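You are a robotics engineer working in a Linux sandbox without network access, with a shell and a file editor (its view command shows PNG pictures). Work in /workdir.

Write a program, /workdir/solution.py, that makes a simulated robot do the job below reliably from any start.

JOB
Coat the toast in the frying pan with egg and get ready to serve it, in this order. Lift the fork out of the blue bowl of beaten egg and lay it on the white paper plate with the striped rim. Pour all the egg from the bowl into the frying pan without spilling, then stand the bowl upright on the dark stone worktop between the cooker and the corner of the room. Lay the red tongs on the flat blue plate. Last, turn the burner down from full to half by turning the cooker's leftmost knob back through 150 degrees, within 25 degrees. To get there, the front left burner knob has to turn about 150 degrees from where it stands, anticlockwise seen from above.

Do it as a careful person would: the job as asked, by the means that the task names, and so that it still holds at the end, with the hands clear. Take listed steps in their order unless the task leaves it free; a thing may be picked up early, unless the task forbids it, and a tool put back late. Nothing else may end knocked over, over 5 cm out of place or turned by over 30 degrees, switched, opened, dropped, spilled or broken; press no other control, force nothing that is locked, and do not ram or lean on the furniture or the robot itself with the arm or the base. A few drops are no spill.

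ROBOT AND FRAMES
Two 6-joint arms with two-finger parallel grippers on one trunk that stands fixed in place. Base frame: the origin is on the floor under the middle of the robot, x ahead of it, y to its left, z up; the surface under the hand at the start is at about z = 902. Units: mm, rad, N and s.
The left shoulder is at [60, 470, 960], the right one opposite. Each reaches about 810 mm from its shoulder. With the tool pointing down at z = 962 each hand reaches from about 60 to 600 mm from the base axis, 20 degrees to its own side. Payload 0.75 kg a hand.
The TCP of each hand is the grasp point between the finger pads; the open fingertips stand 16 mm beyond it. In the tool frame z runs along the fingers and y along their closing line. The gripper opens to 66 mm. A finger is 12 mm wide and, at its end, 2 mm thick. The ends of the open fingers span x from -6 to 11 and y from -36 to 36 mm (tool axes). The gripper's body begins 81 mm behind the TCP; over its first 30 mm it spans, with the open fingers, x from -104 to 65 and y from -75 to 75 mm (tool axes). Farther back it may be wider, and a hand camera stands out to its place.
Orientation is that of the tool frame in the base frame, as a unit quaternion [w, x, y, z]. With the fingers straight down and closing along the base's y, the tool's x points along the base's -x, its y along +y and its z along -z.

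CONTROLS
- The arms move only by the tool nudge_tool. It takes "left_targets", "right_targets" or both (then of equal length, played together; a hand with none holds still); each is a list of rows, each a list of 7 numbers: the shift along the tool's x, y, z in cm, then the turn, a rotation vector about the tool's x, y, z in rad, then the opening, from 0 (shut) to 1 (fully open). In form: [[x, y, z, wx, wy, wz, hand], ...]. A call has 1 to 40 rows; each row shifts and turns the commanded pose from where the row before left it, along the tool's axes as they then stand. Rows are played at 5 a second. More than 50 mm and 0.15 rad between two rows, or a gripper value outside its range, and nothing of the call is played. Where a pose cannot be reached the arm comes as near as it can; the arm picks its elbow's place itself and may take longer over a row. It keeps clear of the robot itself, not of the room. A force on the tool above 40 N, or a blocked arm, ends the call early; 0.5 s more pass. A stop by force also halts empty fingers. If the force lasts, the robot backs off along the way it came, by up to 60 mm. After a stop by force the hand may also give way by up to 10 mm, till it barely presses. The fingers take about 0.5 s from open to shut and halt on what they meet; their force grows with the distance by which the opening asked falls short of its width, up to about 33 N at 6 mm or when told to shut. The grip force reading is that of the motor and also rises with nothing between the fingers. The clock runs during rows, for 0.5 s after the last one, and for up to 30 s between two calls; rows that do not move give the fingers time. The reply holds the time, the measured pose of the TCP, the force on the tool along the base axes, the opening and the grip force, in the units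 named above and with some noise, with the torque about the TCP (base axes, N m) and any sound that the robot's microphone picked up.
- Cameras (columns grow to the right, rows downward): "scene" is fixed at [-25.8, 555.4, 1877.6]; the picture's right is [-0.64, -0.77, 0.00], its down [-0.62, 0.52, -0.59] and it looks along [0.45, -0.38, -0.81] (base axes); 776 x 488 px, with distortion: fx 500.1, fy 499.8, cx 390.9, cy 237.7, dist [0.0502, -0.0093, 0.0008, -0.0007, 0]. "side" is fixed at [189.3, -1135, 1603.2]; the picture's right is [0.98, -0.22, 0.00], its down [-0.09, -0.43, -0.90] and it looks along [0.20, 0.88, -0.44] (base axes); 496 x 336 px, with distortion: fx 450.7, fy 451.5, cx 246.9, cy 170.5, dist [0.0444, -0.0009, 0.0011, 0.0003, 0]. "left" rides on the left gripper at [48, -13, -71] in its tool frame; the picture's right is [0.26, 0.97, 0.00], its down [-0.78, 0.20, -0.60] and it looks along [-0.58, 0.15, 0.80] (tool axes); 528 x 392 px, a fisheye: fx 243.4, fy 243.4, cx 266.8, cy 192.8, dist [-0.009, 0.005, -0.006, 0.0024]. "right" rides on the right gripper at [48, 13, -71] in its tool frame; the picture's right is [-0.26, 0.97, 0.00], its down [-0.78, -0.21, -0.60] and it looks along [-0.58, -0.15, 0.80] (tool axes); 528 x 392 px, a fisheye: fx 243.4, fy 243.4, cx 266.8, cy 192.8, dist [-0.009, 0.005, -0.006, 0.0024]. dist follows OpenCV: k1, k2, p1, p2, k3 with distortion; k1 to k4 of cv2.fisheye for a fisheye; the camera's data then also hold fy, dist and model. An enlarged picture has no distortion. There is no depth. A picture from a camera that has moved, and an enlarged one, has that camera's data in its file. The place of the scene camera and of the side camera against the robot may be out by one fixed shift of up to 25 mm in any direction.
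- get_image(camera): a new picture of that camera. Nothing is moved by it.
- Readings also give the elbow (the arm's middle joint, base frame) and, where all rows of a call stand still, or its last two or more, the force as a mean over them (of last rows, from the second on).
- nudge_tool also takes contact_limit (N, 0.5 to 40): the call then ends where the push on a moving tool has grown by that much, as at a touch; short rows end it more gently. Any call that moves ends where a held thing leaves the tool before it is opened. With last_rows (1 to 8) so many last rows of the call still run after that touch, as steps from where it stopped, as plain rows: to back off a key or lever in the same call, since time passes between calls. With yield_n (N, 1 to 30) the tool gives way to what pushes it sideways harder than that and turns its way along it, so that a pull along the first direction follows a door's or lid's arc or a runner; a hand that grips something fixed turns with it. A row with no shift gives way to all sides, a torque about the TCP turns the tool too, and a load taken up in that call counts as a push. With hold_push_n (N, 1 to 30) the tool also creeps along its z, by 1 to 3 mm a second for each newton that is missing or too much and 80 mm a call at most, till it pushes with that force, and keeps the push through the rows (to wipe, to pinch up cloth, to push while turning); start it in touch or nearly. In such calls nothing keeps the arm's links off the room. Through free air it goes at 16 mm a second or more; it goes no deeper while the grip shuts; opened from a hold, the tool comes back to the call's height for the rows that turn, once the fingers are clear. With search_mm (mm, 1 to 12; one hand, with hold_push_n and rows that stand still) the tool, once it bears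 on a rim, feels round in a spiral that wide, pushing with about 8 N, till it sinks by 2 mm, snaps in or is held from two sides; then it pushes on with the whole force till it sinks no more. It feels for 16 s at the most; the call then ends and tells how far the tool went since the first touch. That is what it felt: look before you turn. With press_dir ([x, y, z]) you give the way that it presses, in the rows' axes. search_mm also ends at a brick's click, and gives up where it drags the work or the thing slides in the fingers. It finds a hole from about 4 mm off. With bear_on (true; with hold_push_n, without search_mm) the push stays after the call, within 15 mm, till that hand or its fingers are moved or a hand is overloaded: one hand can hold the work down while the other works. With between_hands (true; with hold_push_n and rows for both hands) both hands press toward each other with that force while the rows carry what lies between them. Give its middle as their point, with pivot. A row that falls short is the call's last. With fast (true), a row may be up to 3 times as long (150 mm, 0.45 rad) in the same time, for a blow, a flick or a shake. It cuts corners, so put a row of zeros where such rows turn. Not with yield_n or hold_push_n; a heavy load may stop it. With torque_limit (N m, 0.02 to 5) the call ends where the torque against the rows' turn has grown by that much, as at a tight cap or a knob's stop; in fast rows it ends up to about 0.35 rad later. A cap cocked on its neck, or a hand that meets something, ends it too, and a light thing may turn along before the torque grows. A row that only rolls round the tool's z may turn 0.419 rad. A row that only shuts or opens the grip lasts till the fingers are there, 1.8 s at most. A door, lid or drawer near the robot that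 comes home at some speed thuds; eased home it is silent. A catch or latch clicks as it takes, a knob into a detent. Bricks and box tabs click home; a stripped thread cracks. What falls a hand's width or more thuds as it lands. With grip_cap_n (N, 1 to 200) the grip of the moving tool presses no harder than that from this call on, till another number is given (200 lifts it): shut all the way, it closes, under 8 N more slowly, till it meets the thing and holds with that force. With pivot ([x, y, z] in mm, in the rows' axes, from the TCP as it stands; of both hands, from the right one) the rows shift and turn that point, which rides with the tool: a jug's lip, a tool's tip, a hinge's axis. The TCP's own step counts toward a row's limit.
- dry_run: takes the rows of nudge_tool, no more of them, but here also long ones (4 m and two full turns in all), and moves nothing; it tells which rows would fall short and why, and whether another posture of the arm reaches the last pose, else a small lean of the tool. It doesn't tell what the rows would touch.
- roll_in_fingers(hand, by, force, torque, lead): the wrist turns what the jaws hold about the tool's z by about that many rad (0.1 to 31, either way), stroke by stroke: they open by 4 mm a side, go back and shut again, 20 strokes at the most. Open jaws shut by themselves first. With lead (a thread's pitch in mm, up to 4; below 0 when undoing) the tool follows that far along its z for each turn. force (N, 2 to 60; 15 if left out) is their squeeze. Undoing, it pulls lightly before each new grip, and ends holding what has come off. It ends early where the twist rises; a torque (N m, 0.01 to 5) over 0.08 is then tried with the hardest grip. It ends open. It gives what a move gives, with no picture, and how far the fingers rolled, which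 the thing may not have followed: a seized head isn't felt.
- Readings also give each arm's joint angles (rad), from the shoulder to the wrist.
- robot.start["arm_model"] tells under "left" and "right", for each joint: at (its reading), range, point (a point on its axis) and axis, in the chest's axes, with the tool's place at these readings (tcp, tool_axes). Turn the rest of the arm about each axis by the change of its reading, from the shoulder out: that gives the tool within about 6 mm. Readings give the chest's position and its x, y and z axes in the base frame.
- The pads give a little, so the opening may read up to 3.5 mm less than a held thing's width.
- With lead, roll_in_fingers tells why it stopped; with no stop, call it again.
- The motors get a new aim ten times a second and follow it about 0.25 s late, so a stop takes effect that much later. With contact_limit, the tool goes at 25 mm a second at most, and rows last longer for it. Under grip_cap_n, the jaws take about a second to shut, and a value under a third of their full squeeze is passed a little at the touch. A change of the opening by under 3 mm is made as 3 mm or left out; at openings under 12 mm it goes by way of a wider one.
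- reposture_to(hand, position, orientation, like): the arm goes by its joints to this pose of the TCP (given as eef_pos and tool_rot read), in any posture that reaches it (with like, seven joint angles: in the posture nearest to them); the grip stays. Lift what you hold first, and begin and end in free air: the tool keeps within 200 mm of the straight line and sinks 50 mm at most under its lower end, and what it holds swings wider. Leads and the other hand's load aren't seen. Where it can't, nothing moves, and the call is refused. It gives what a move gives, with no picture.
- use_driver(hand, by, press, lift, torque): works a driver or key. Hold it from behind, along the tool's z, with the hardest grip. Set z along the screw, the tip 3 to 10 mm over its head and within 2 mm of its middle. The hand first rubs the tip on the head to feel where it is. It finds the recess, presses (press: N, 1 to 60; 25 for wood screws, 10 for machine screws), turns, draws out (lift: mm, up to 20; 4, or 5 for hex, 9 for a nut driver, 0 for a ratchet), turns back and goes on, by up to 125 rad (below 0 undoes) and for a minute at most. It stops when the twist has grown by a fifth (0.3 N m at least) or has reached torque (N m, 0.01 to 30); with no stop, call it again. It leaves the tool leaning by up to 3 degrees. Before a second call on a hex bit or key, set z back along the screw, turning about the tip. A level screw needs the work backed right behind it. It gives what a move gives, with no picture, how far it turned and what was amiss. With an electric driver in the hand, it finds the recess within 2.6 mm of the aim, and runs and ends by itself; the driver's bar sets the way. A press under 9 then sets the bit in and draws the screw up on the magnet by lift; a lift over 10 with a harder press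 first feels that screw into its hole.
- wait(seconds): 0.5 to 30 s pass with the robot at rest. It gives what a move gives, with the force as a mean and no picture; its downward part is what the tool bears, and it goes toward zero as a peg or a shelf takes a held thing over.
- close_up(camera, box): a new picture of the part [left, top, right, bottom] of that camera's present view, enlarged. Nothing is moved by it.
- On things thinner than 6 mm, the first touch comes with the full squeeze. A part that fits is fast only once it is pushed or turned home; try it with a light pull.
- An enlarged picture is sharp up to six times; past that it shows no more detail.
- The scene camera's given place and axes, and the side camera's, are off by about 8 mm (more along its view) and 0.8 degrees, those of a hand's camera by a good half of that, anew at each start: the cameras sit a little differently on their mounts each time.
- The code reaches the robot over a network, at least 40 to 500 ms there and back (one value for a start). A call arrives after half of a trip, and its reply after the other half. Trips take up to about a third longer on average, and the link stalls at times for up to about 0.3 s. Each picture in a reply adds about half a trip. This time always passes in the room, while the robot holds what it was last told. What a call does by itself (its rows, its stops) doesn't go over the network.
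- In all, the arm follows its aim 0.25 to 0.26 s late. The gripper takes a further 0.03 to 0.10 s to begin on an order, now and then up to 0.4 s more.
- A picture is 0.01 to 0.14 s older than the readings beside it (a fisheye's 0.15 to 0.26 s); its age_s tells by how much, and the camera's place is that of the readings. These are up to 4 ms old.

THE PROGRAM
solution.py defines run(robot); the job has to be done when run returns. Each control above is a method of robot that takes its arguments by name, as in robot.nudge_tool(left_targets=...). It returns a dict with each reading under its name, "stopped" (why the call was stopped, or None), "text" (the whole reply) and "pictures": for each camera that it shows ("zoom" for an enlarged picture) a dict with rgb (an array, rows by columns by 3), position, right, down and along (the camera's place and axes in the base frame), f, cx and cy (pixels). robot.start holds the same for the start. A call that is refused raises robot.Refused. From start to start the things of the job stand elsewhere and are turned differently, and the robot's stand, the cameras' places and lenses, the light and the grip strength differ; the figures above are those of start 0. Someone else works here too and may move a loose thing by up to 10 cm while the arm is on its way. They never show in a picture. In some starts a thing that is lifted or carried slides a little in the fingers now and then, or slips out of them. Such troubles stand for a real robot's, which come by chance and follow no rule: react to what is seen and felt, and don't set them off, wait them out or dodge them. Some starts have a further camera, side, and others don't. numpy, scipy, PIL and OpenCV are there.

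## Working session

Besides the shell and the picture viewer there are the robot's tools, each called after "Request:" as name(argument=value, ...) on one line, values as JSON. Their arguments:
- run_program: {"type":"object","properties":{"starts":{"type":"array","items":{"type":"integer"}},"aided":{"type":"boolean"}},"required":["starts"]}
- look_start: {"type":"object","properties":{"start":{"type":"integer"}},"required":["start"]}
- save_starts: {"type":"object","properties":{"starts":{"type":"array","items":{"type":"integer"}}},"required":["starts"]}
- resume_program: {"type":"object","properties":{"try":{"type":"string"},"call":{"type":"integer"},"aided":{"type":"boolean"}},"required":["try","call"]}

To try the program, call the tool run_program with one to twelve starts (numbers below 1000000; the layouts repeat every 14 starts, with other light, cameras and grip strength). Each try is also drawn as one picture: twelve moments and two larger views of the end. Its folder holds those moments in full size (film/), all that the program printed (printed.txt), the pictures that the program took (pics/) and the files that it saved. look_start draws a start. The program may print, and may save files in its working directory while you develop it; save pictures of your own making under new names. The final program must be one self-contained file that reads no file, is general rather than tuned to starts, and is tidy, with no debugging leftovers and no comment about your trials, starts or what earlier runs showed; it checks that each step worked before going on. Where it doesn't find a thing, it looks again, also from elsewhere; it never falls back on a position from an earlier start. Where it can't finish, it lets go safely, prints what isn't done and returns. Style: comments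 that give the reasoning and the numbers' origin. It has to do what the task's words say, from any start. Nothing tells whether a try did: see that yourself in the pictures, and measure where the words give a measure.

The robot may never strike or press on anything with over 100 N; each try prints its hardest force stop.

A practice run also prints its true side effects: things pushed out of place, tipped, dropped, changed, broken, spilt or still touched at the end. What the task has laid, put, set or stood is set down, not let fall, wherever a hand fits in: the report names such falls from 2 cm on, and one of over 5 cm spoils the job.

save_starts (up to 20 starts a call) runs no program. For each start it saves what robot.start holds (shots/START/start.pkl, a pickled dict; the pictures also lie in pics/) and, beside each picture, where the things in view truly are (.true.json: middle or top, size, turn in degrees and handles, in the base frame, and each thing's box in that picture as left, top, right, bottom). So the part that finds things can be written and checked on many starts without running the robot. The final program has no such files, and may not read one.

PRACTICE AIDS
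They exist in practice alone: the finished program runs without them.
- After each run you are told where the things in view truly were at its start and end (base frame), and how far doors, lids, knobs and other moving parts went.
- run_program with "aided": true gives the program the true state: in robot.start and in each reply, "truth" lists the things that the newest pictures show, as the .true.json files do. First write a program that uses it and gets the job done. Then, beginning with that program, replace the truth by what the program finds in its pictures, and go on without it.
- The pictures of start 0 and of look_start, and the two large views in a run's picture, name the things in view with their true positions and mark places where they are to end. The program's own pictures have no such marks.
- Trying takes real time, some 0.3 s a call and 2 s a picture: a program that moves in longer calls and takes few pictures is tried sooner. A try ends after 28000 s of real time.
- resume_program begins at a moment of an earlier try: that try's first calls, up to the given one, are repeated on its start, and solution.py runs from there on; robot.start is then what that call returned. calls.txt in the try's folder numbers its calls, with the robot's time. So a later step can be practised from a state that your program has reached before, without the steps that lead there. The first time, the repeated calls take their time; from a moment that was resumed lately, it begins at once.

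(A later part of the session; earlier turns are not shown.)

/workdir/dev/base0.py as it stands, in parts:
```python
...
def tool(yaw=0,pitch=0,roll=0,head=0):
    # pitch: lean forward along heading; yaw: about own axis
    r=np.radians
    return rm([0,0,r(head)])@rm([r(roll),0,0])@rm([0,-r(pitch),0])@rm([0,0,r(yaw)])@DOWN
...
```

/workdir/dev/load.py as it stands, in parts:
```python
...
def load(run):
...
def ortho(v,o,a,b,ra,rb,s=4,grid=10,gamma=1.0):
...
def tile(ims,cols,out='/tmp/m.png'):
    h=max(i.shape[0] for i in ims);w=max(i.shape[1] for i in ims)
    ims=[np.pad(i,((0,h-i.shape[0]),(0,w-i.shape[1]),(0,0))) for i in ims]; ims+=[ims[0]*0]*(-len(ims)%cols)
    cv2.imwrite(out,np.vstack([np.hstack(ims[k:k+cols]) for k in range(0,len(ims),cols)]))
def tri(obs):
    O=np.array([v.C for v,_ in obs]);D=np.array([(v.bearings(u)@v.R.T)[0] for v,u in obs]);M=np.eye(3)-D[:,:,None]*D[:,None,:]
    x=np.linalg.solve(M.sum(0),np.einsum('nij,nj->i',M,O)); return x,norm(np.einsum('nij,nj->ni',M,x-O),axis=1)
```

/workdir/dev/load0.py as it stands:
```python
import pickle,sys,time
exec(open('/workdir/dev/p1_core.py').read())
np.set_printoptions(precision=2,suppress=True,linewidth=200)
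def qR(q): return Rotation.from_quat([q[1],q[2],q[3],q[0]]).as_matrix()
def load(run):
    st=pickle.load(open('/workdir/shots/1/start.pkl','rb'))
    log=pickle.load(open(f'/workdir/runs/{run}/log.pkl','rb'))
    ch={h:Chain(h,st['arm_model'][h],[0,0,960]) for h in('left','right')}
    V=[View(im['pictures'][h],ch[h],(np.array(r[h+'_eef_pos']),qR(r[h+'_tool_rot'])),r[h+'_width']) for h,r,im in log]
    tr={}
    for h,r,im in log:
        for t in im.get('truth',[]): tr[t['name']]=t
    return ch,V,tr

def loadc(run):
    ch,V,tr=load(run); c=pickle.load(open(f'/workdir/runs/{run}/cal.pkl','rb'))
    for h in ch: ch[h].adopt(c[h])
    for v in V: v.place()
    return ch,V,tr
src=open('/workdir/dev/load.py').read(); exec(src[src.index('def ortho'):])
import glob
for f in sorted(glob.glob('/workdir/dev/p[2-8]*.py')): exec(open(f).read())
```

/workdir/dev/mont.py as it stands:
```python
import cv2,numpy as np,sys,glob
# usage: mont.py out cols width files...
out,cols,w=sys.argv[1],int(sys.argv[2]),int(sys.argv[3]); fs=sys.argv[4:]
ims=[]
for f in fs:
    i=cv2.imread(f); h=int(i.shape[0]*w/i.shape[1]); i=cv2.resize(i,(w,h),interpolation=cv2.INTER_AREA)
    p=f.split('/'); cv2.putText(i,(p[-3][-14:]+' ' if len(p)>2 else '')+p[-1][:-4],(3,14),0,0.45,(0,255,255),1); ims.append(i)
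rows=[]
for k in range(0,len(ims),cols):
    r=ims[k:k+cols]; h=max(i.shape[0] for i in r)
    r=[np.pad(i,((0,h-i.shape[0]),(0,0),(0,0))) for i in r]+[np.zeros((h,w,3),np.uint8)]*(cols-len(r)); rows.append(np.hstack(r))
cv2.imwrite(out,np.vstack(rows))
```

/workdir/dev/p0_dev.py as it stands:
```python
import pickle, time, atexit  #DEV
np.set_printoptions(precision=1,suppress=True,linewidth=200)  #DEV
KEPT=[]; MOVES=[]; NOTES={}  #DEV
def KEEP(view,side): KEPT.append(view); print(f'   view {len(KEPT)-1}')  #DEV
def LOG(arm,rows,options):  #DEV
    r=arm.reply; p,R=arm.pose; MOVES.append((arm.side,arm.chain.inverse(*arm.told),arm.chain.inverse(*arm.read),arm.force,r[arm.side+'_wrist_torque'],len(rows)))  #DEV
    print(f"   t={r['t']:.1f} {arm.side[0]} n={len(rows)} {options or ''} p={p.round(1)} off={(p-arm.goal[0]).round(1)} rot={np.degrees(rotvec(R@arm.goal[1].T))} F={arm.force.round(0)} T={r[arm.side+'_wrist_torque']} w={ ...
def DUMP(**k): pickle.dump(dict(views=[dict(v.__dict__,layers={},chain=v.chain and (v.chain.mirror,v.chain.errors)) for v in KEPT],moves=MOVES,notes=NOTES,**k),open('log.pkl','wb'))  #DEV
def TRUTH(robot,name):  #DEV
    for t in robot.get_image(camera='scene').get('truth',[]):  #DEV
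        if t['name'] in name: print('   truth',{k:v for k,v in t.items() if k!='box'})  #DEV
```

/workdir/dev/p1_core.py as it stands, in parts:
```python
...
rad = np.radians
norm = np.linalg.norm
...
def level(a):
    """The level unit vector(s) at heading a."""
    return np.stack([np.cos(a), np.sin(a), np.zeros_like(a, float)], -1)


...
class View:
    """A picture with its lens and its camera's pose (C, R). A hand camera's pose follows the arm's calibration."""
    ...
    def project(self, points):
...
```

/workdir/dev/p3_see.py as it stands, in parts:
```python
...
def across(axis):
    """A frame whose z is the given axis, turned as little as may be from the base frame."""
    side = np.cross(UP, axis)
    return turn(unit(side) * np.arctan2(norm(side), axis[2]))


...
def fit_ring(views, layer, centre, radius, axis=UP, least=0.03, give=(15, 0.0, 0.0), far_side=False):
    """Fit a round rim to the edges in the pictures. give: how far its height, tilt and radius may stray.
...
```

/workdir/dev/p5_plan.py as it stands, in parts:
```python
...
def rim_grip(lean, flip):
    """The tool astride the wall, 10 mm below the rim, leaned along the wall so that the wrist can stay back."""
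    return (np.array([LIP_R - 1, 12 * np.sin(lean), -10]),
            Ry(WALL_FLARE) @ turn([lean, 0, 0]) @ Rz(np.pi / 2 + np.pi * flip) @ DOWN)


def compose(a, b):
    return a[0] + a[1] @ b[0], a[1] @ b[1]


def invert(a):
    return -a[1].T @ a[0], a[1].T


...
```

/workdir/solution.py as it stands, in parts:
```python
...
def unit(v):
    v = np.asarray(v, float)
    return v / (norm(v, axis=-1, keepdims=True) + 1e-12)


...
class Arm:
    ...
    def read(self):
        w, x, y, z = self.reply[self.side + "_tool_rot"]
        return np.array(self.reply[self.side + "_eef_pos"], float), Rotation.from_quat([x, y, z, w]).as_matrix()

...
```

View /tmp/n.png

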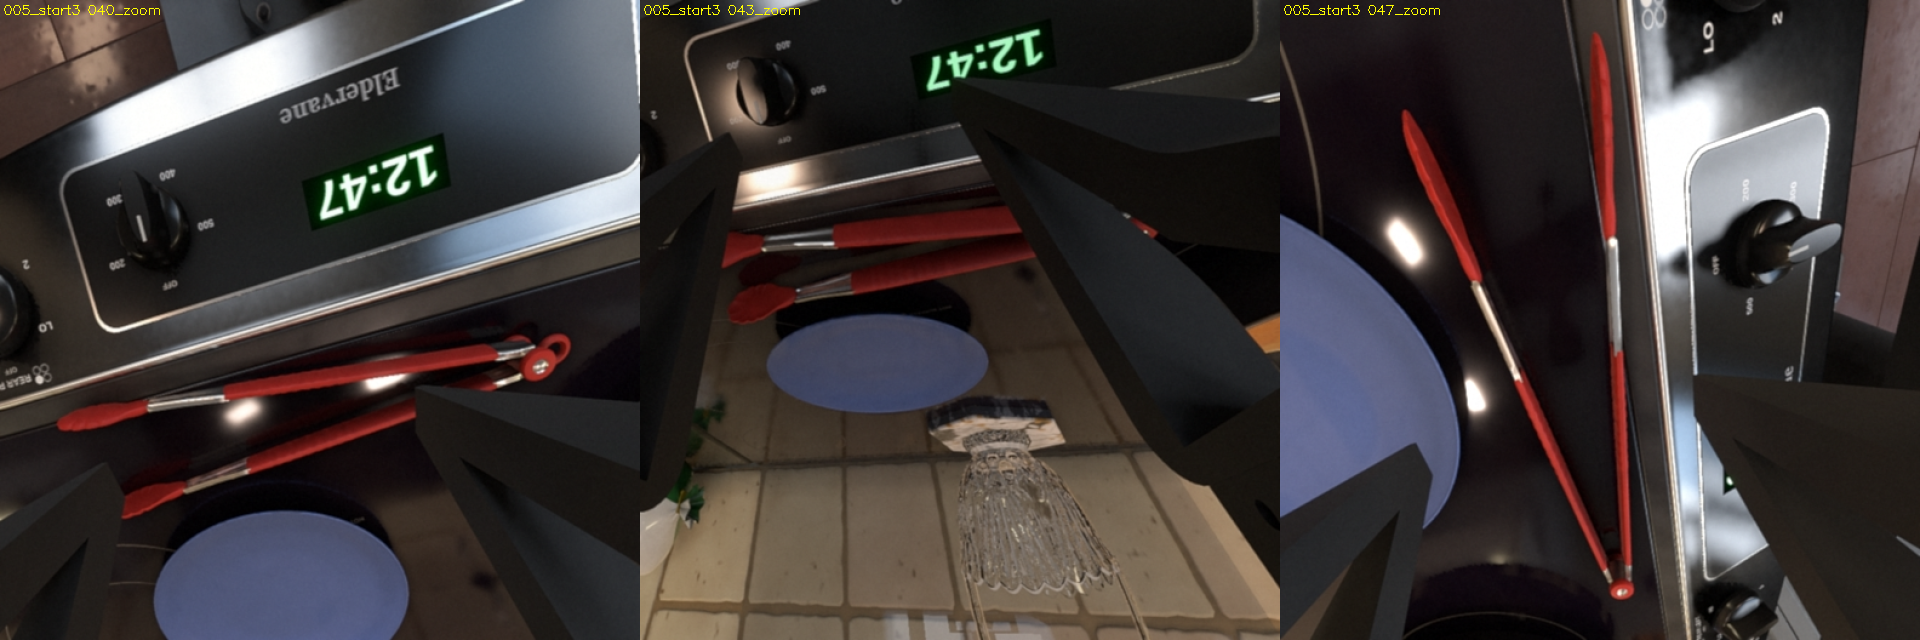

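```bash
cd /workdir; python3 dev/mont.py /tmp/k.png 2 800 runs/005_start3/pics/0{24,25,27,28}_*.png; cat shots/0/pics/000_scene.true.json | head -c 5000
```

```text
{"time_s": 0.0, "things": [{"name": "salad fork", "centre": [514.0, 307.0, 930.0], "size": [136.0, 22.0, 24.0], "yaw": -175.0, "tilt": 0, "foot_top_z": [917.0, 942.0], "box": [305, 276, 335, 304]}, {"name": "paper plate", "centre": [516.0, 536.0, 923.0], "size": [166.0, 162.0, 17.0], "yaw": -8.0, "tilt": 0, "foot_top_z": [914.0, 931.0], "box": [180, 313, 265, 390]}, {"name": "plastic bowl", "centre": [513.0, 308.0, 943.0], "size": [228.0, 176.0, 58.0], "yaw": 175.0, "tilt": 0, "foot_top_z": [914.0, 972.0], "box": [269, 239, 356, 322]}, {"name": "frying pan", "centre": [525.0, 45.0, 955.0], "size": [418.0, 244.0, 81.0], "yaw": -179.0, "tilt": 0, "foot_top_z": [914.0, 995.0], "handles": [[390.0, 41.0, 985.0]], "box": [333, 159, 473, 271]}, {"name": "corner worktop", "top": [700.0, 460.0, 914.0], "size": [520.0, 540.0], "yaw": -90.0, "box": [-21, 150, 402, 497]}, {"name": "tongs", "centre": [465.0, -235.0, 929.0], "size": [269.0, 45.0, 30.0], "yaw": -90.0, "tilt": 0, "foot_top_z": [914.0, 944.0], "handles": [[450.0, -203.0, 929.0]], "box": [463, 155, 532, 217]}, {"name": "side plate", "centre": [622.0, -250.0, 924.0], "size": [200.0, 197.0, 20.0], "yaw": 94.0, "tilt": 0, "foot_top_z": [914.0, 934.0], "box": [426, 123, 500, 174]}, {"name": "front left burner knob", "centre": [350.0, 102.0, 901.0], "handles": [[346.0, 102.0, 910.0]], "moves": "turns", "axis": [0.42, 0.0, -0.91], "pivot": [355.0, 102.0, 891.0], "now": 300.0, "shut_open": [0.0, 300.0], "box": [422, 281, 447, 303]}, {"name": "front right burner knob", "centre": [350.0, -482.0, 901.0], "handles": [[346.0, -482.0, 910.0]], "moves": "turns", "axis": [0.42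, 0.0, -0.91], "pivot": [355.0, -482.0, 891.0], "now": 0.0, "shut_open": [0.0, 300.0], "box": [584, 162, 605, 182]}, {"name": "rear right burner knob", "centre": [350.0, -393.0, 901.0], "handles": [[346.0, -393.0, 910.0]], "moves": "turns", "axis": [0.42, 0.0, -0.91], "pivot": [355.0, -393.0, 891.0], "now": 0.0, "shut_open": [0.0, 300.0], "box": [563, 178, 584, 198]}, {"name": "oven dial", "centre": [339.0, -285.0, 899.0], "handles": [[336.0, -285.0, 905.0]], "moves": "turns", "axis": [0.42, 0.0, -0.91], "pivot": [345.0, -285.0, 886.0], "now": 0.0, "shut_open": [0.0, 280.0], "box": [541, 203, 558, 219]}, {"name": "butter pat", "centre": [487.0, 521.0, 921.0], "corners": [[503.0, 511.0, 921.0], [498.0, 537.0, 921.0], [471.0, 531.0, 921.0], [476.0, 506.0, 921.0]], "top_z": 925.0, "box": [227, 347, 247, 366]}, {"name": "rear left burner knob", "centre": [350.0, 13.0, 901.0], "handles": [[346.0, 13.0, 910.0]], "moves": "turns", "axis": [0.42, 0.0, -0.91], "pivot": [355.0, 13.0, 891.0], "now": 0.0, "shut_open": [0.0, 300.0], "box": [451, 261, 472, 282]}]}
```

View /tmp/k.png

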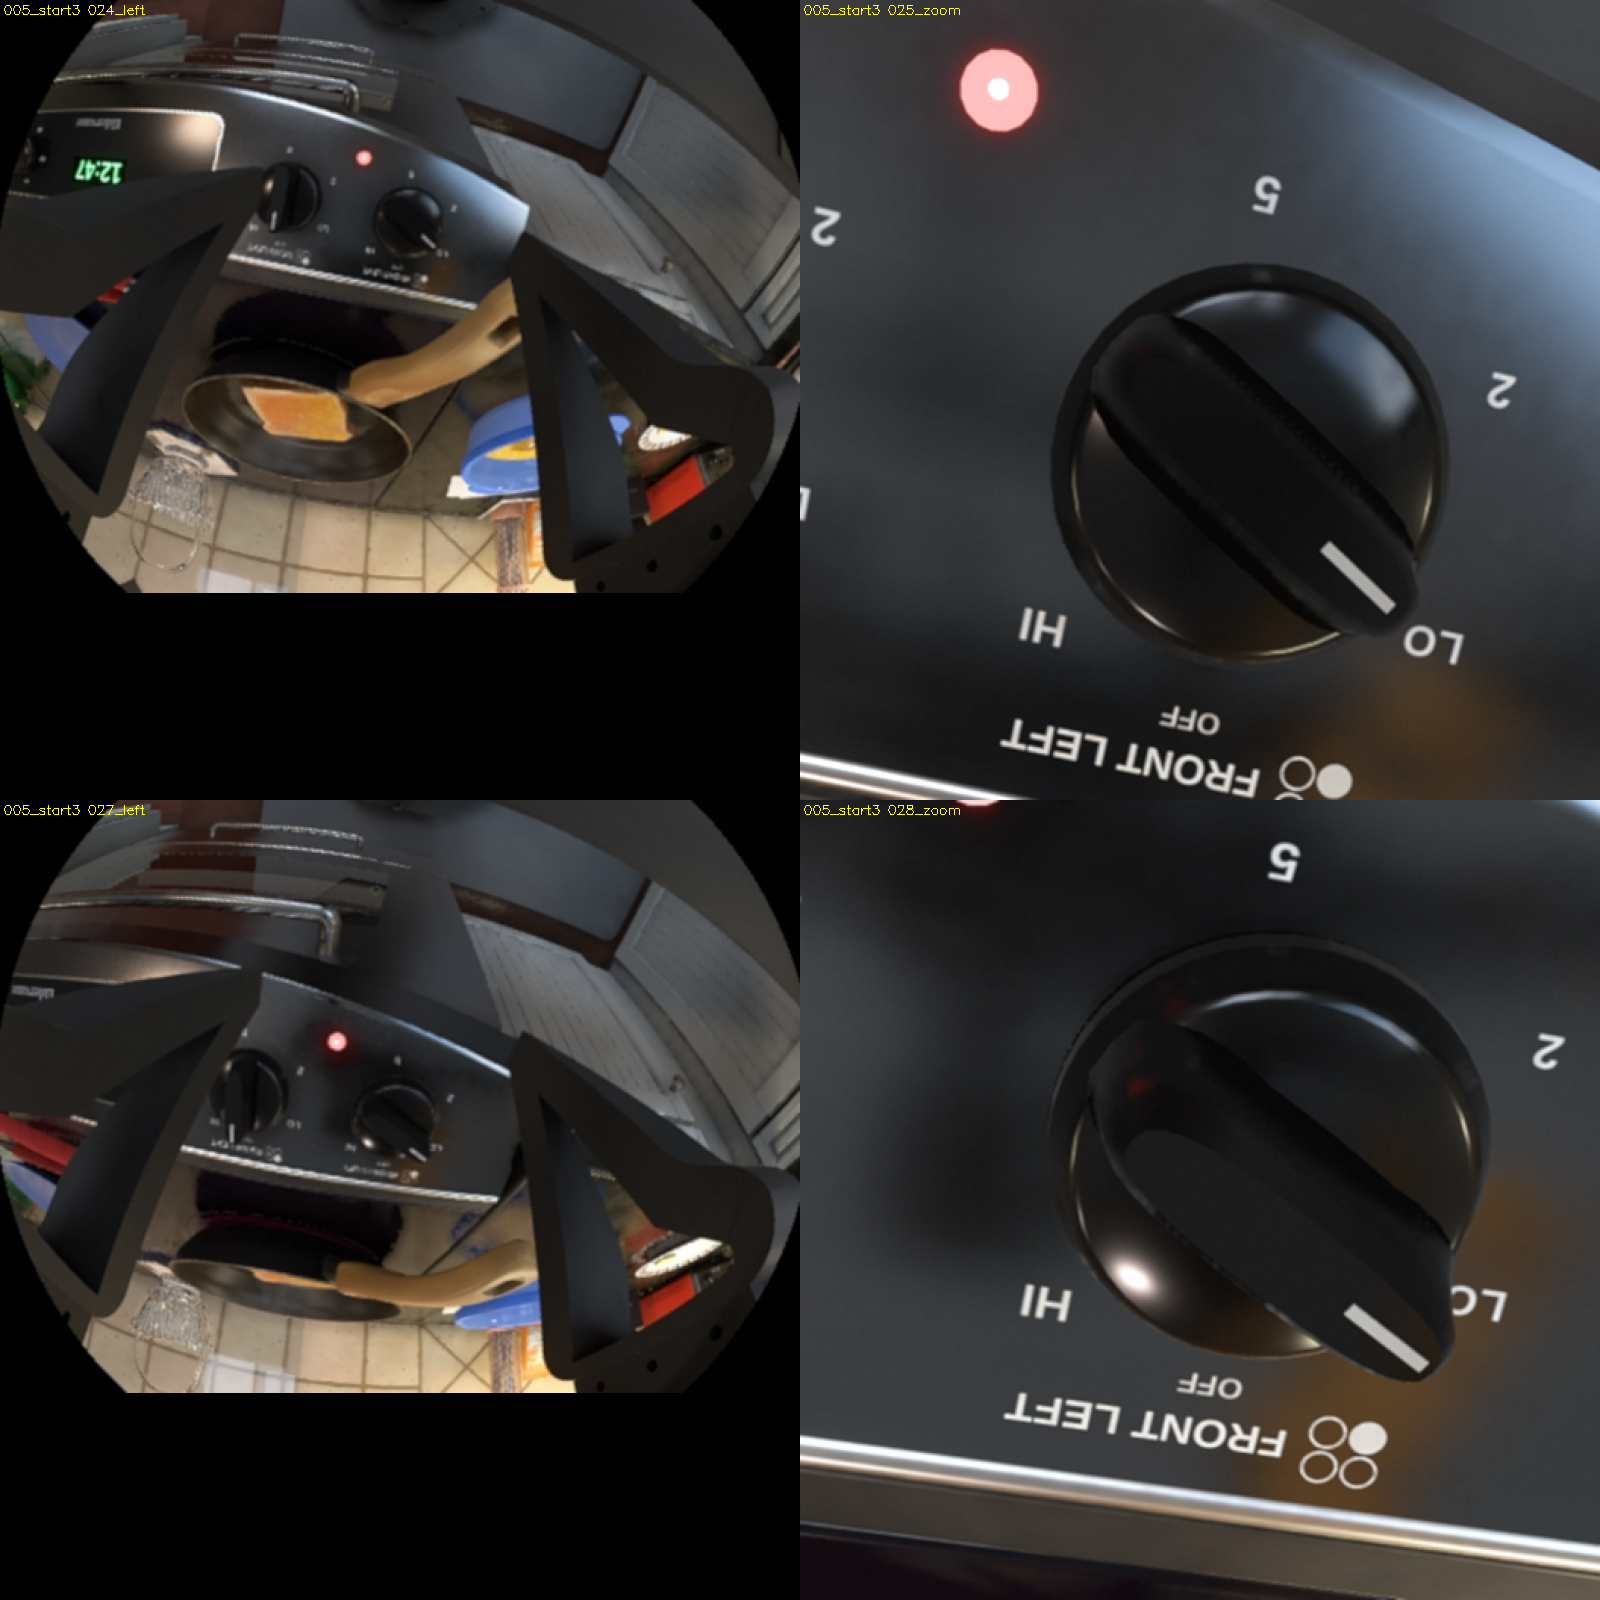

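```bash
cd /workdir; cat > /tmp/c.py <<'E'
exec(open('/workdir/dev/load0.py').read())
ims=[]
n=unit([-0.42,0,0.91]); ux=np.array([n[2],0,-n[0]])
for run in ('004_start1','004_start3','004_start14'):
    ch,V,tr=loadc(run)
    t=tr['front left burner knob']; c=np.array(t['pivot'])
    for i in (23,24,25):
        print(i,V[i].C-c, V[i].tool[0]-c)
        ims.append(ortho(V[i],c,[0,-1,0],-ux,(-70,90),(-70,60),s=4,grid=10))
tile(ims,3)
E
python3 /tmp/c.py; ls runs/005_start3; cat runs/005_start3/pics/025_zoom.json; grep -n "def run" -A60 runs/005_start3/solution.py | head -100
```

```text
23 [-108.56  -28.99  255.97] [-43.11 -19.61 194.94]
24 [-134.77  -45.7   204.57] [-56.79 -36.86 160.25]
25 [-123.36    1.47  208.5 ] [-57.86 -36.89 160.68]
23 [-122.38   -9.51  249.42] [-71.72  -0.01 192.09]
24 [-145.07  -24.06  202.54] [-81.87 -13.01 159.93]
25 [-134.05   14.44  209.23] [-80.86 -12.61 159.44]
23 [-136.92  -71.04  257.85] [-71.13 -52.83 189.83]
24 [-162.22  -86.74  206.33] [-81.57 -68.43 157.96]
25 [-152.53  -36.07  215.7 ] [-82.37 -68.26 158.3 ]
calls.txt
film
film.png
log.pkl
pics
printed.txt
solution.py
{"position": [210.2, 15.3, 1128.2], "right": [-0.2012, 0.9779, -0.0556], "down": [0.7363, 0.1884, 0.6498], "along": [0.646, 0.0897, -0.758], "f": 1310.5, "cx": 280.2, "cy": 559.8, "age_s": 0.192}415:def run(robot):
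416-    L,Rr=Arm(robot,'left'),Arm(robot,'right')
417-    L.chain.errors=np.array([-0.009089094459786515, -0.0032566551611916427, -0.02096336709269451, -0.02315724998134108, 0.034126564488204, 0.04255754910017266, -8.13259511764483, 6.684207061122132, 6.219853369599568, 0.001797374819260841, 8.660736497921998e-05, -0.0010590029296748636]); Rr.chain.errors=np.array([0.009592195865469508, -0.009725389047307333, -0.011449635093730702, 0.018934759803697927, -0.06531678959658488, -0.07222870909905124, -0.9657935501630416, -3.133285155115084, 1.6294368801968406, -0.0016235627203493694, 0.0003123303892160607, -0.0010300724650476138])
418-    def shot(arm,pose,targets):
419-        print(arm.chain.margin(*pose)); arm.follow([pose],rest=3); v=arm.look()
420-        for p,r in targets: arm.look(box(v,p,r))
421-    fork=[564,267,930]; bowl=[565,266,943]; knob=[350,52,905]
422-    shot(L,P(540,266,1040,0),[(fork,65)])
423-    shot(L,P(565,266,1040,-90),[(fork,65)])
424-    shot(L,P(520,380,1030,-90),[(fork,65),(bowl,110)])
425-    shot(L,P(450,450,1030,-60),[])
426-    shot(L,P(450,450,960,-60),[(bowl,100)])
427-    shot(L,P(420,400,1080,-30),[])
428-    shot(L,P(300,150,1100,0),[])
429-    shot(L,P(270,30,1060,0,5),[(knob,50)])
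430-    shot(L,P(240,30,990,0,10),[(knob,45)])
431-    shot(L,P(240,60,1090,0,10),[])
432-    shot(L,P(330,150,1090,-90,0),[(knob,45)])
433-    shot(L,P(300,250,1100,0),[])
434-    tongs=[465,-285,929]
435-    shot(Rr,P(400,-285,1100,0),[(tongs,150)])
436-    shot(Rr,P(340,-285,1000,0),[(tongs,140)])
437-    shot(Rr,P(465,-330,1050,90),[(tongs,130)])
438-    # the right gripper seen by the left camera, against the tiles
439-    L.follow([P(330,130,1100,-70,10,-70)],rest=2)
440-    for yaw,op in((20,66),(-70,66),(-70,16),(110,16)):
441-        Rr.follow([P(400,-200,1040,yaw)],rest=2); Rr.grip(op); v=L.look(); KEPT[-1].other=Rr.pose; L.look(box(v,[400,-200,1110],125)); KEPT[-1].other=Rr.pose
442-    DUMP()
```

View /tmp/m.png

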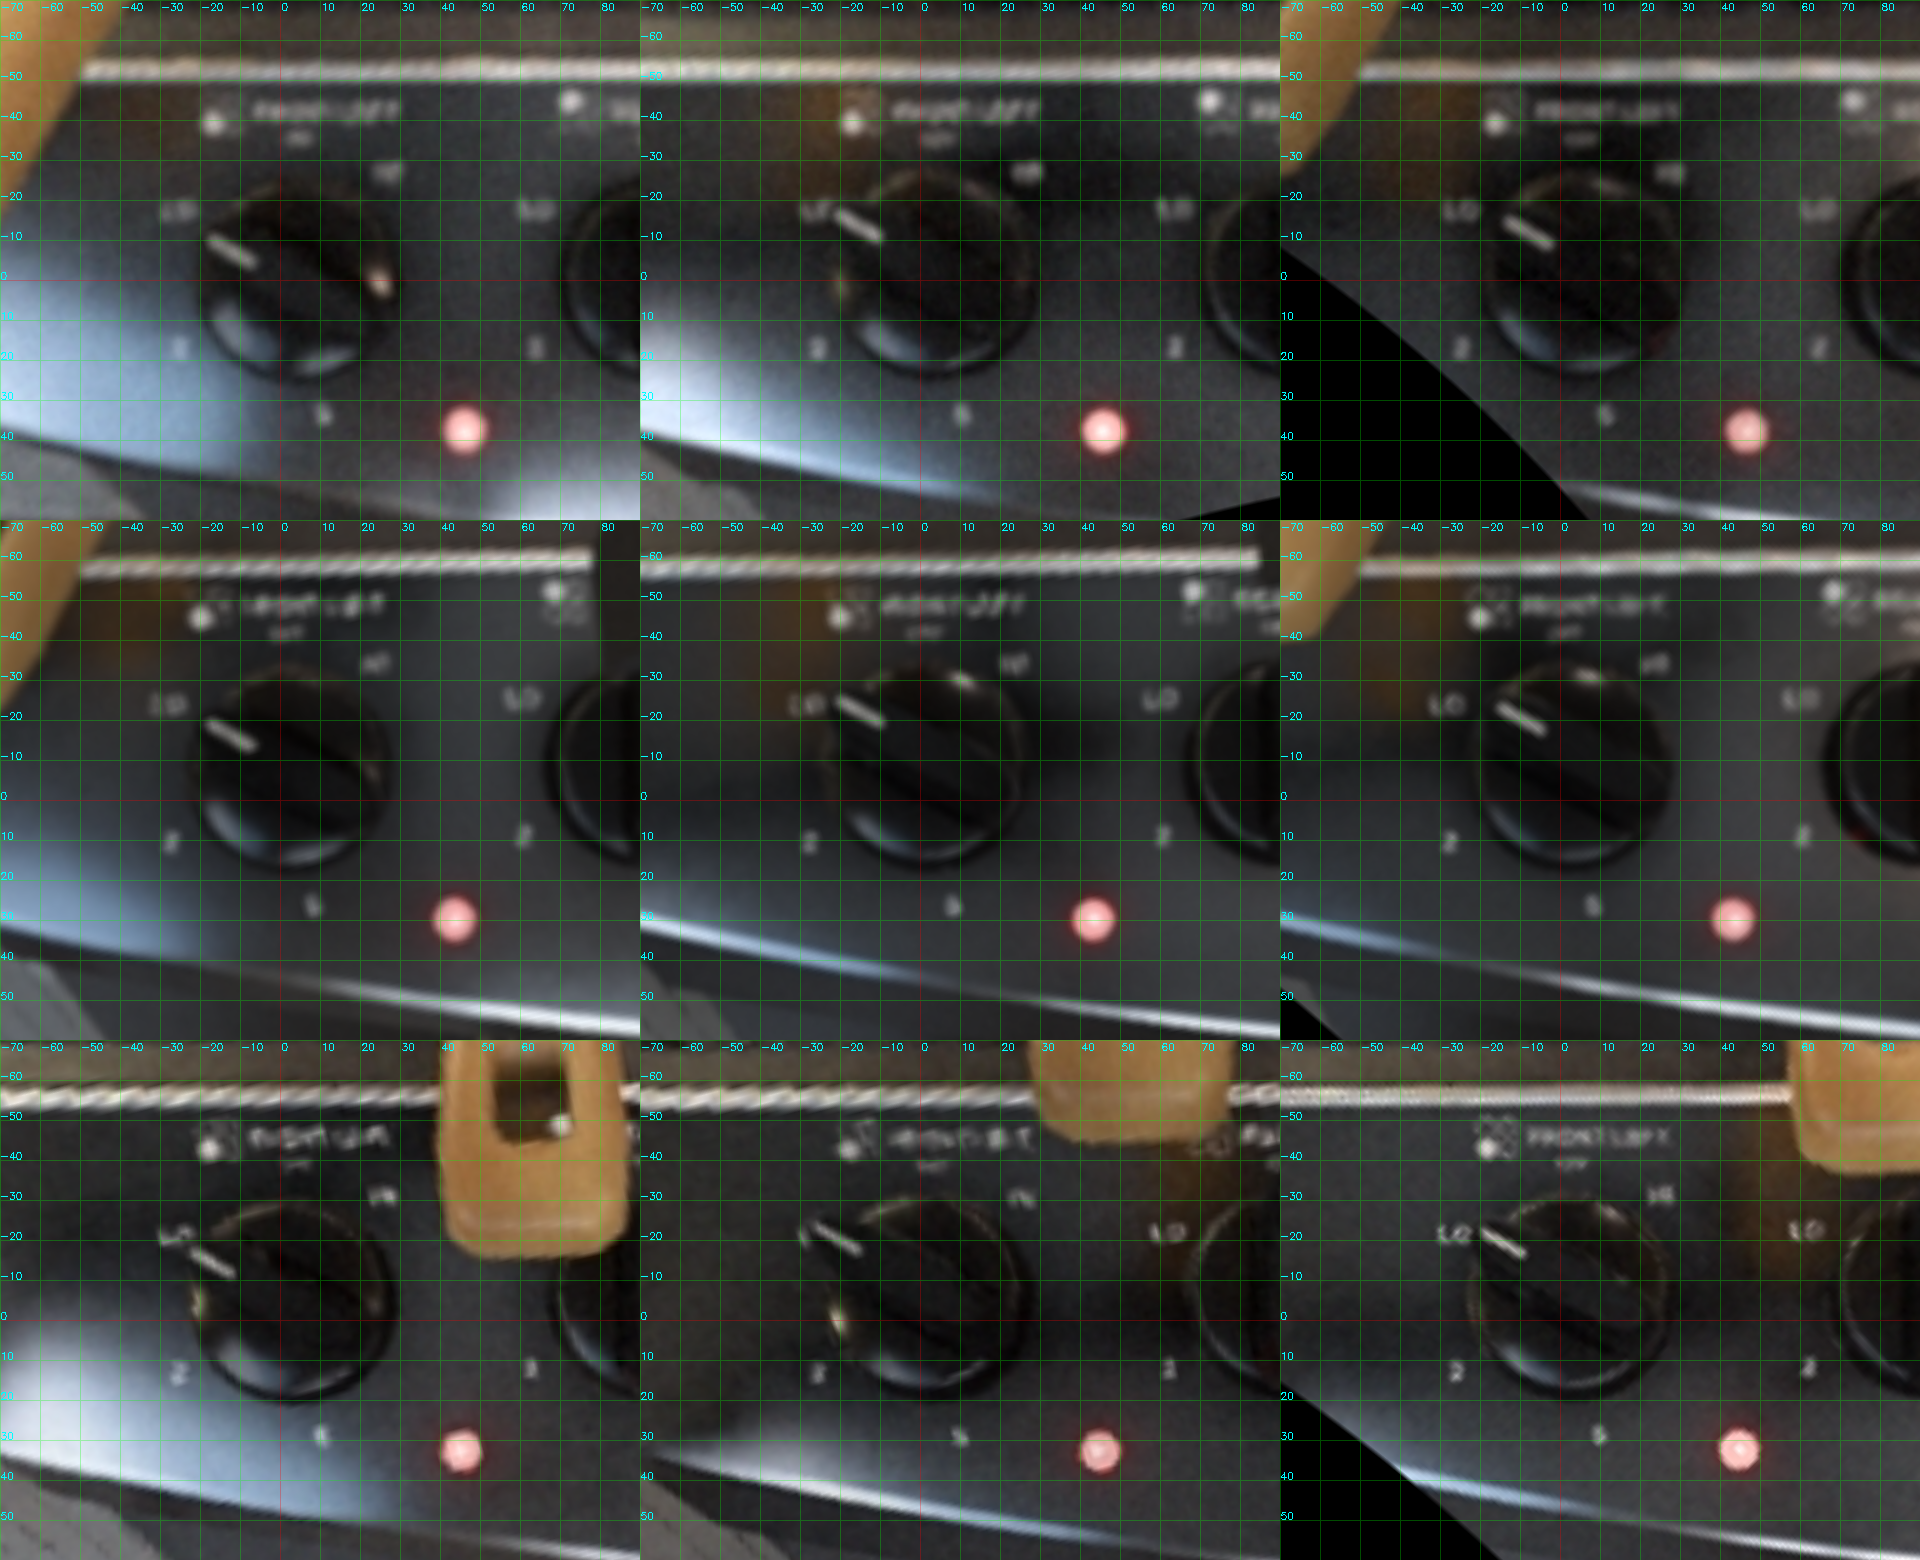

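```bash
cd /workdir; cat > /tmp/c.py <<'E'
exec(open('/workdir/dev/load.py').read())
d=pickle.load(open('/workdir/runs/005_start3/log.pkl','rb'))
print(d.keys(), len(d['views']))
V=[]
for x in d['views']:
    v=View.__new__(View); v.__dict__.update(x); v.layers={}; v.chain=None; V.append(v)
n=unit([-0.42,0,0.91]); ux=np.array([n[2],0,-n[0]])
Z=[i for i,v in enumerate(V) if v.model is None and norm(v.C[:2]-[250,50])<160]
print(Z,[V[i].C for i in Z])
a,b=V[Z[0]],V[Z[1]]
s=a.rgb.shape[0]/800; t=b.rgb.shape[0]/800
P={}
for name,pa,pb in [('5',(467,195),(485,62)),('2',(702,391),(748,252)),('HI',(242,627),(245,504)),('OFF',(390,720),(410,585)),('dot',(535,781),(568,638)),('p_in',(525,547),(549,510)),('p_out',(591,608),(625,568))]:
    P[name],r=tri([(a,np.array(pa)*s),(b,np.array(pb)*t)]); print(name,P[name],r)
o=P['OFF']-35*ux
for k in P: print(k,np.array([ux,[0,1,0],n])@(P[k]-o))
tile([ortho(V[i],o,[0,-1,0],-ux,(-50,60),(-50,50),s=7,grid=10) for i in Z[:2]],2)
E
python3 /tmp/c.py
```

```text
dict_keys(['views']) 34
[13, 15, 18, 27, 29, 31, 33] [array([ 224.3,   26.6, 1124.4]), array([ 191.4,   22.6, 1036.6]), array([ 322.4,  191.2, 1151.6]), array([ 305.4,  178.7, 1158.5]), array([ 305.6,  178.3, 1158.6]), array([ 305.3,  178.1, 1158.5]), array([ 305.4,  177.9, 1158.5])]
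5 [325.9  52.  880.4] [0. 0.]
2 [340.3  88.2 887.5] [0.1 0.1]
HI [380.5  36.5 906.8] [0. 0.]
OFF [388.   59.  909.6] [0. 0.]
dot [391.1  80.6 911.7] [0. 0.]
p_in [347.5  65.8 924. ] [0. 0.]
p_out [351.9  75.5 926.6] [0.1 0.1]
5 [-33.6  -7.   -0.5]
2 [-17.6  29.3  -0.1]
HI [ 27.  -22.4   0.6]
OFF [35.  0.  0.]
dot [38.7 21.6  0.6]
p_in [ 4.2  6.8 30. ]
p_out [ 9.3 16.5 30.6]
```

View /tmp/m.png

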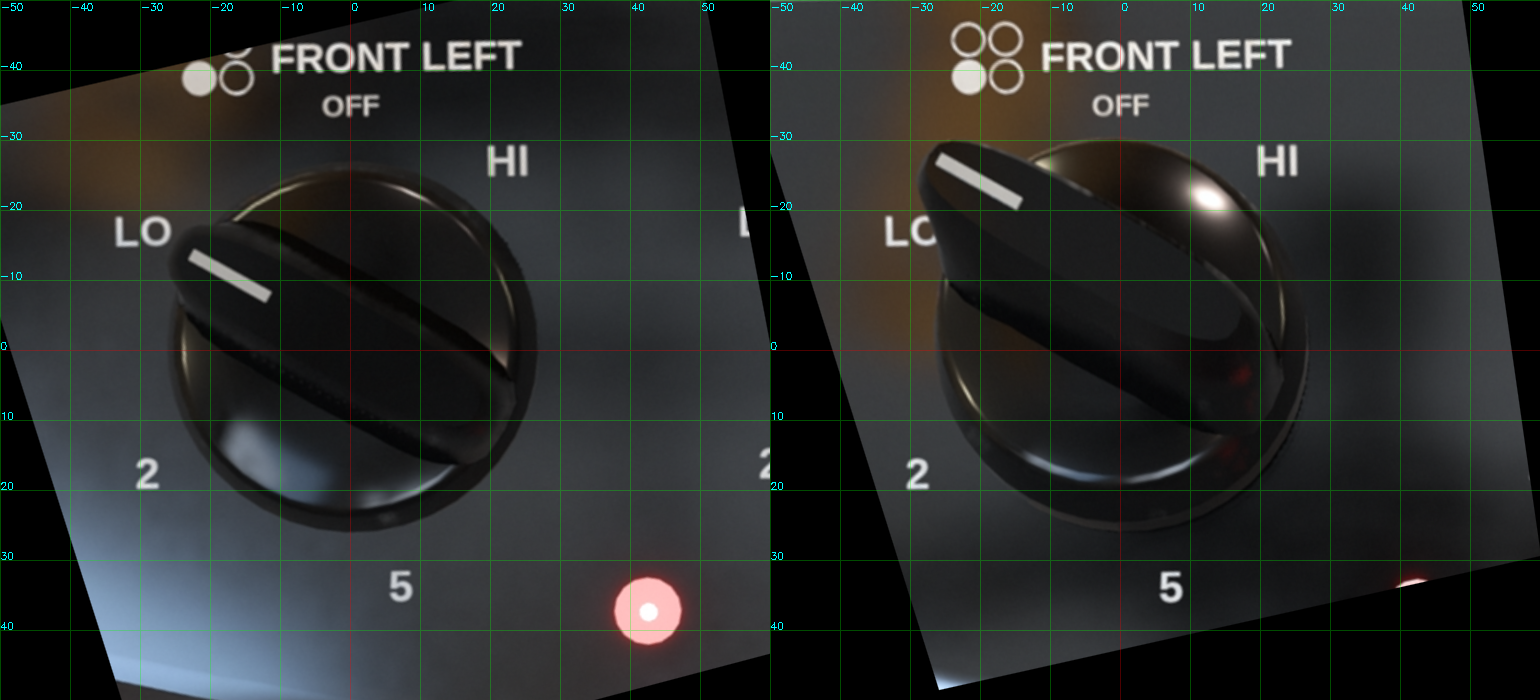

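```bash
cd /workdir; cat runs/009_start3/printed.txt | cut -c1-220; cat > /tmp/c.py <<'E'
exec(open('/workdir/dev/load.py').read())
V,d=load('009_start3'); W,e=load('010_start3')
G=rim_grip(rad(-30),1)
ims=[]
L=[v for v in V if v.chain.mirror<0]+[W[1],W[8],W[16]]
for v in L:
    im=cv2.resize(v.rgb[...,::-1],None,fx=1.2,fy=1.2)
    b=compose(v.tool,invert(G))
    for r,z,c in((95,0,(0,0,255)),(86,0,(0,255,0))):
        for p in v.project(b[0]+(r*level(np.arange(0,6.28,0.1))+[0,0,z])@b[1].T)*1.2: cv2.circle(im,tuple(np.clip(p,-999,9999).astype(int).tolist()),1,c,-1)
    ims.append(im)
tile(ims[1:],3)
E
python3 /tmp/c.py
```

```text
['stopped', 'text', 't', 'left_eef_pos', 'left_tool_rot', 'left_ft_force', 'left_wrist_torque', 'left_width', 'left_gripper_force', 'left_joint angles', 'left_elbow', 'right_eef_pos', 'right_tool_rot', 'right_ft_force', 
   t=89.6 r n=19  p=[ 395.9   59.5 1078.5] off=[-4.1 -0.5  3.5] rot=[-0.7 -0.7  0. ] F=[-10. -19.  -5.] T=[-0.11, 0.19, 0.01] w=66.0 g=0.1 
[566.2 355.2 964.4] 91.45228873486072
   t=92.2 l n=10  p=[ 564.4  356.  1041. ] off=[-1.8  0.8 -3.4] rot=[ 0.7  0.4 -0.4] F=[20. -3.  5.] T=[0.01, 0.46, -0.07] w=66.0 g=0.1 
   view 0
   t=93.8 l n=5  p=[ 567.1  355.6 1016.2] off=[ 0.9  0.4 16.8] rot=[ 0.7 -2.1 -0.4] F=[ 2. -1.  8.] T=[0.14, 0.5, -0.07] w=36.1 g=0.1 
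   t=95.0 l n=3  p=[565.4 352.7 999.8] off=[-0.8 -2.5  0.4] rot=[-0.1 -0.2 -0.3] F=[ 3. -0.  8.] T=[0.2, 0.46, -0.11] w=36.1 g=0.1 
   t=96.0 l n=2  p=[565.4 353.9 998.9] off=[-0.8 -1.3 -0.5] rot=[-0.2 -0.1 -0.1] F=[-0.  0.  6.] T=[0.08, 0.39, -0.05] w=36.1 g=0.1 
   t=96.9 l n=2  p=[565.3 356.7 997. ] off=[-0.9  1.5 -2.4] rot=[0.4 0.2 0.3] F=[-9. -0. -0.] T=[-0.17, -0.41, 0.05] w=36.1 g=0.1 
   t=97.9 l n=2  p=[565.1 355.6 996.5] off=[-1.1  0.4 -2.9] rot=[-0.1  0.4  0.1] F=[-6.  0.  0.] T=[0.11, 0.05, -0.01] w=36.1 g=0.0 
   t=99.6 l n=6  p=[565.6 356.7 964.2] off=[-0.6  1.5 -0.2] rot=[ 0.1  0.1 -0.2] F=[ 3. -1.  8.] T=[0.15, 0.48, -0.09] w=36.1 g=0.0 
   t=100.6 l n=2  p=[567.  357.3 962.5] off=[ 0.8  2.1 -1.9] rot=[ 0.1 -0.   0.4] F=[ 5. -0.  6.] T=[-0.02, 0.45, -0.04] w=36.1 g=0.1 
   t=101.5 l n=2  p=[566.5 357.5 962. ] off=[ 0.3  2.3 -2.4] rot=[0.2 0.2 0.3] F=[-1.  1.  2.] T=[-0.02, -0.41, 0.0] w=36.1 g=0.1 
   t=102.5 l n=2  p=[564.9 354.6 961.9] off=[-1.4 -0.6 -2.5] rot=[-0.1  0.5 -0. ] F=[ 5. -2. -6.] T=[0.04, -0.42, 0.06] w=36.1 g=0.1 
   t=103.5 l n=2  p=[564.8 354.5 962.1] off=[-1.5 -0.7 -2.3] rot=[-0.1  0.5  0.1] F=[ 3.  1. -7.] T=[-0.05, -0.19, 0.04] w=36.1 g=0.0 
   view 1
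   view 2
   view 3
   t=105.3 l n=4  p=[565.  353.5 963.1] off=[-1.2 -1.7 -1.3] rot=[-0.   0.2 -0.2] F=[11. -2. -1.] T=[0.3, 0.37, -0.01] w=3.2 g=32.4 
   view 4
   view 5
   view 6
   truth {'name': 'plastic bowl', 'centre': [568.0, 267.0, 946.0], 'size': [228.0, 176.0, 58.0], 'yaw': -14.0, 'tilt': 2, 'foot_top_z': [912.0, 979.0]}
   t=108.4 l n=11  p=[ 565.4  352.4 1017.4] off=[-0.8 -2.7 -7. ] rot=[ 0.5  0.7 -1. ] F=[ -0.   0. -13.] T=[0.07, -0.4, 0.06] w=3.2 g=33.2 
   t=109.4 l n=2  p=[ 565.8  354.6 1024.5] off=[-0.4 -0.5  0.1] rot=[ 0.2  0.1 -0.4] F=[  5.  -1. -10.] T=[0.16, -0.01, 0.0] w=3.2 g=32.4 
   view 7
   view 8
   view 9
   truth {'name': 'plastic bowl', 'centre': [569.0, 268.0, 1008.0], 'size': [228.0, 176.0, 58.0], 'yaw': -14.0, 'tilt': 2, 'foot_top_z': [974.0, 1042.0]}
(array([ 568. ,  266. , 1034.4]), array([0., 0., 1.]), np.float64(95.0), np.float64(0.0), 0.0) (array([568. , 266. , 992.4]), array([0., 0., 1.]), np.float64(80.0), np.float64(0.1111111111111111), 0.0)
```

View /tmp/m.png

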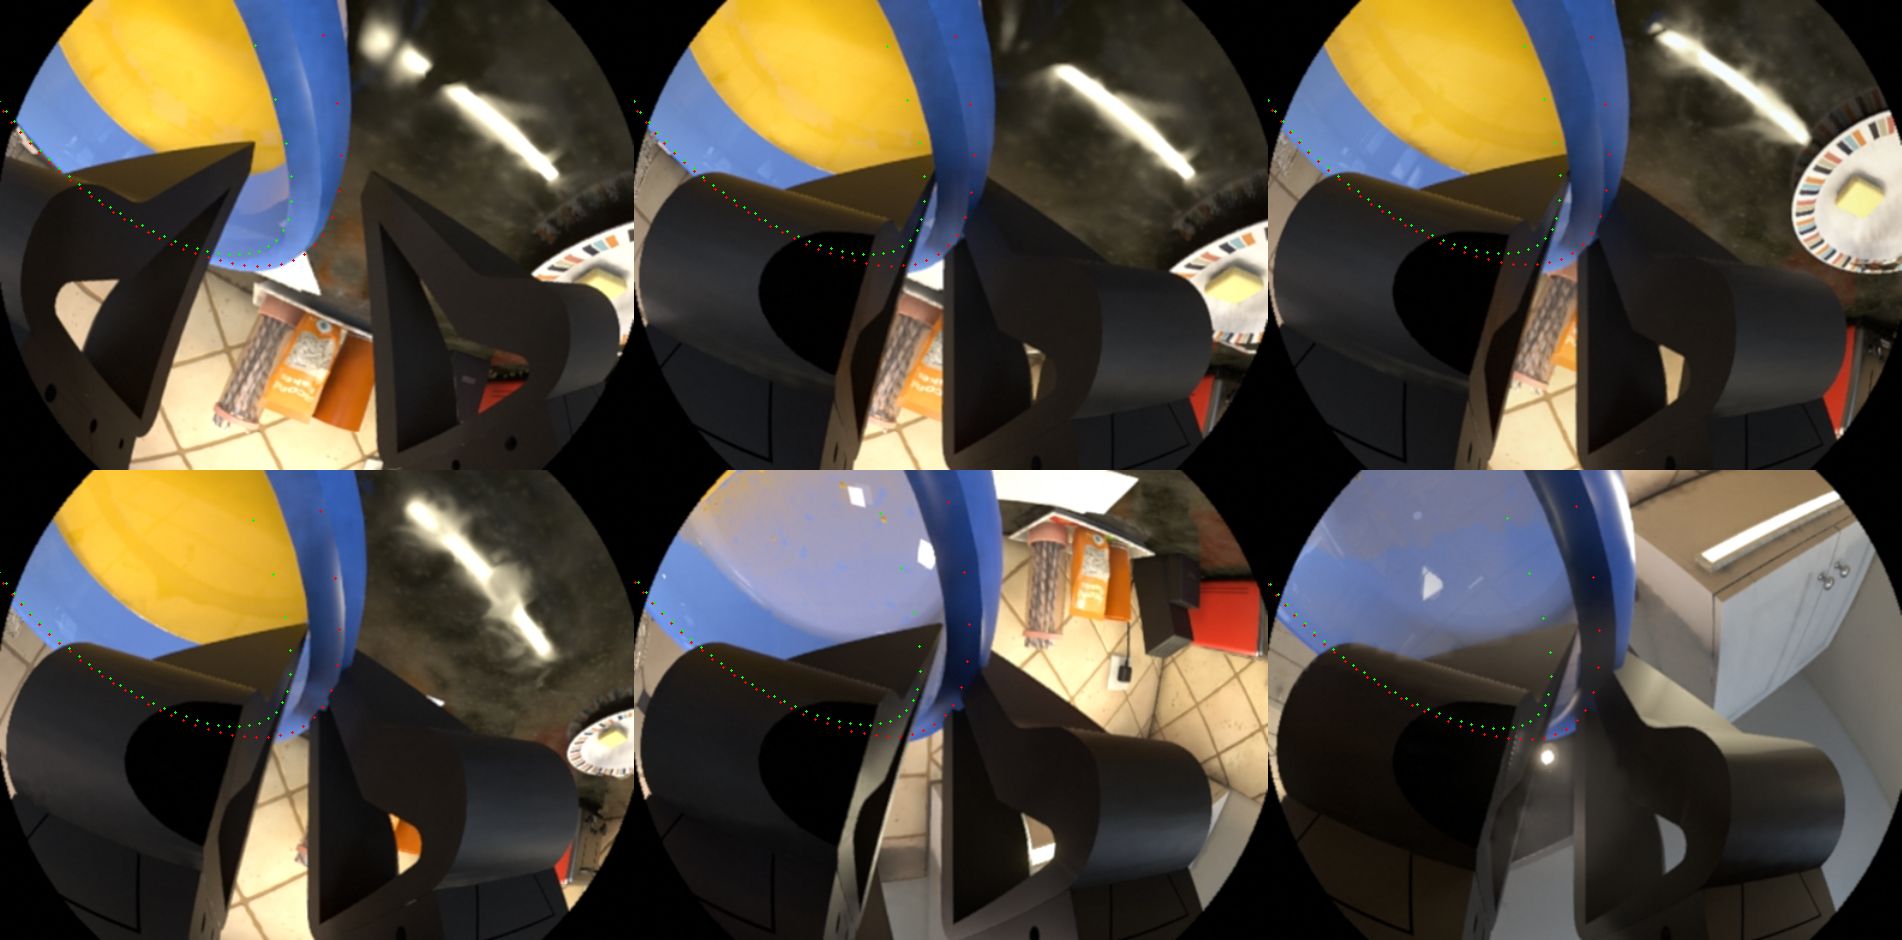

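```bash
cd /workdir; cat > /tmp/c.py <<'E'
exec(open('/workdir/dev/load.py').read())
V,d=load('009_start3'); W,e=load('010_start3')
G=rim_grip(rad(-30),1)
ims=[]
for r,l in [(V[5],V[4]),(V[8],V[7]),(W[2],W[1]),(W[3],W[4]),(W[7],W[8]),(W[13],W[14])]:
    b=compose(l.tool,invert(G))
    c,ax,_,ins,on=fit_ring([r],'b-r',b[0],95,b[1][:,2],give=(20,0.3,0),far_side=True)
    print(b[1].T@(c-b[0]),np.degrees(b[1].T@ax)[:2],ins,on,norm(r.C-c))
    u=r.project(b[0]); s=3
    im=cv2.resize(r.rgb[...,::-1],None,fx=s,fy=s)
    for cc,R,col in((b[0],b[1],(0,0,255)),(c,across(ax),(0,255,0))):
        for p in (r.project(cc+(95*level(np.arange(0,6.28,0.1)))@R.T)+0.5)*s: cv2.circle(im,tuple(np.clip(p,-999,9999).astype(int).tolist()),1,col,-1)
    x,y=(u*s).astype(int); ims.append(im[max(0,y-230):y+230,max(0,x-310):x+310])
tile(ims,3)
E
python3 /tmp/c.py
```

```text
[-190.1  320.8   71.1] [-0. -0.] 0.12222222222222222 0.0 94.9987230778231
[-160.2  291.6   26.7] [-0.  0.] 0.10555555555555556 0.0 95.00079592089595
[-318.1  352.8   40.9] [ 0. -0.] 0.03888888888888889 0.0 94.78978555399176
[7.3 1.9 1.5] [2.8 2. ] 0.6055555555555555 0.42201834862385323 461.52501238432205
[5.3 6.3 1.1] [1.1 4.1] 0.6444444444444445 0.5689655172413793 439.7225939863906
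[7.7 3.7 2.4] [3.7 1.3] 0.7055555555555556 0.6299212598425197 389.36960448483137
```

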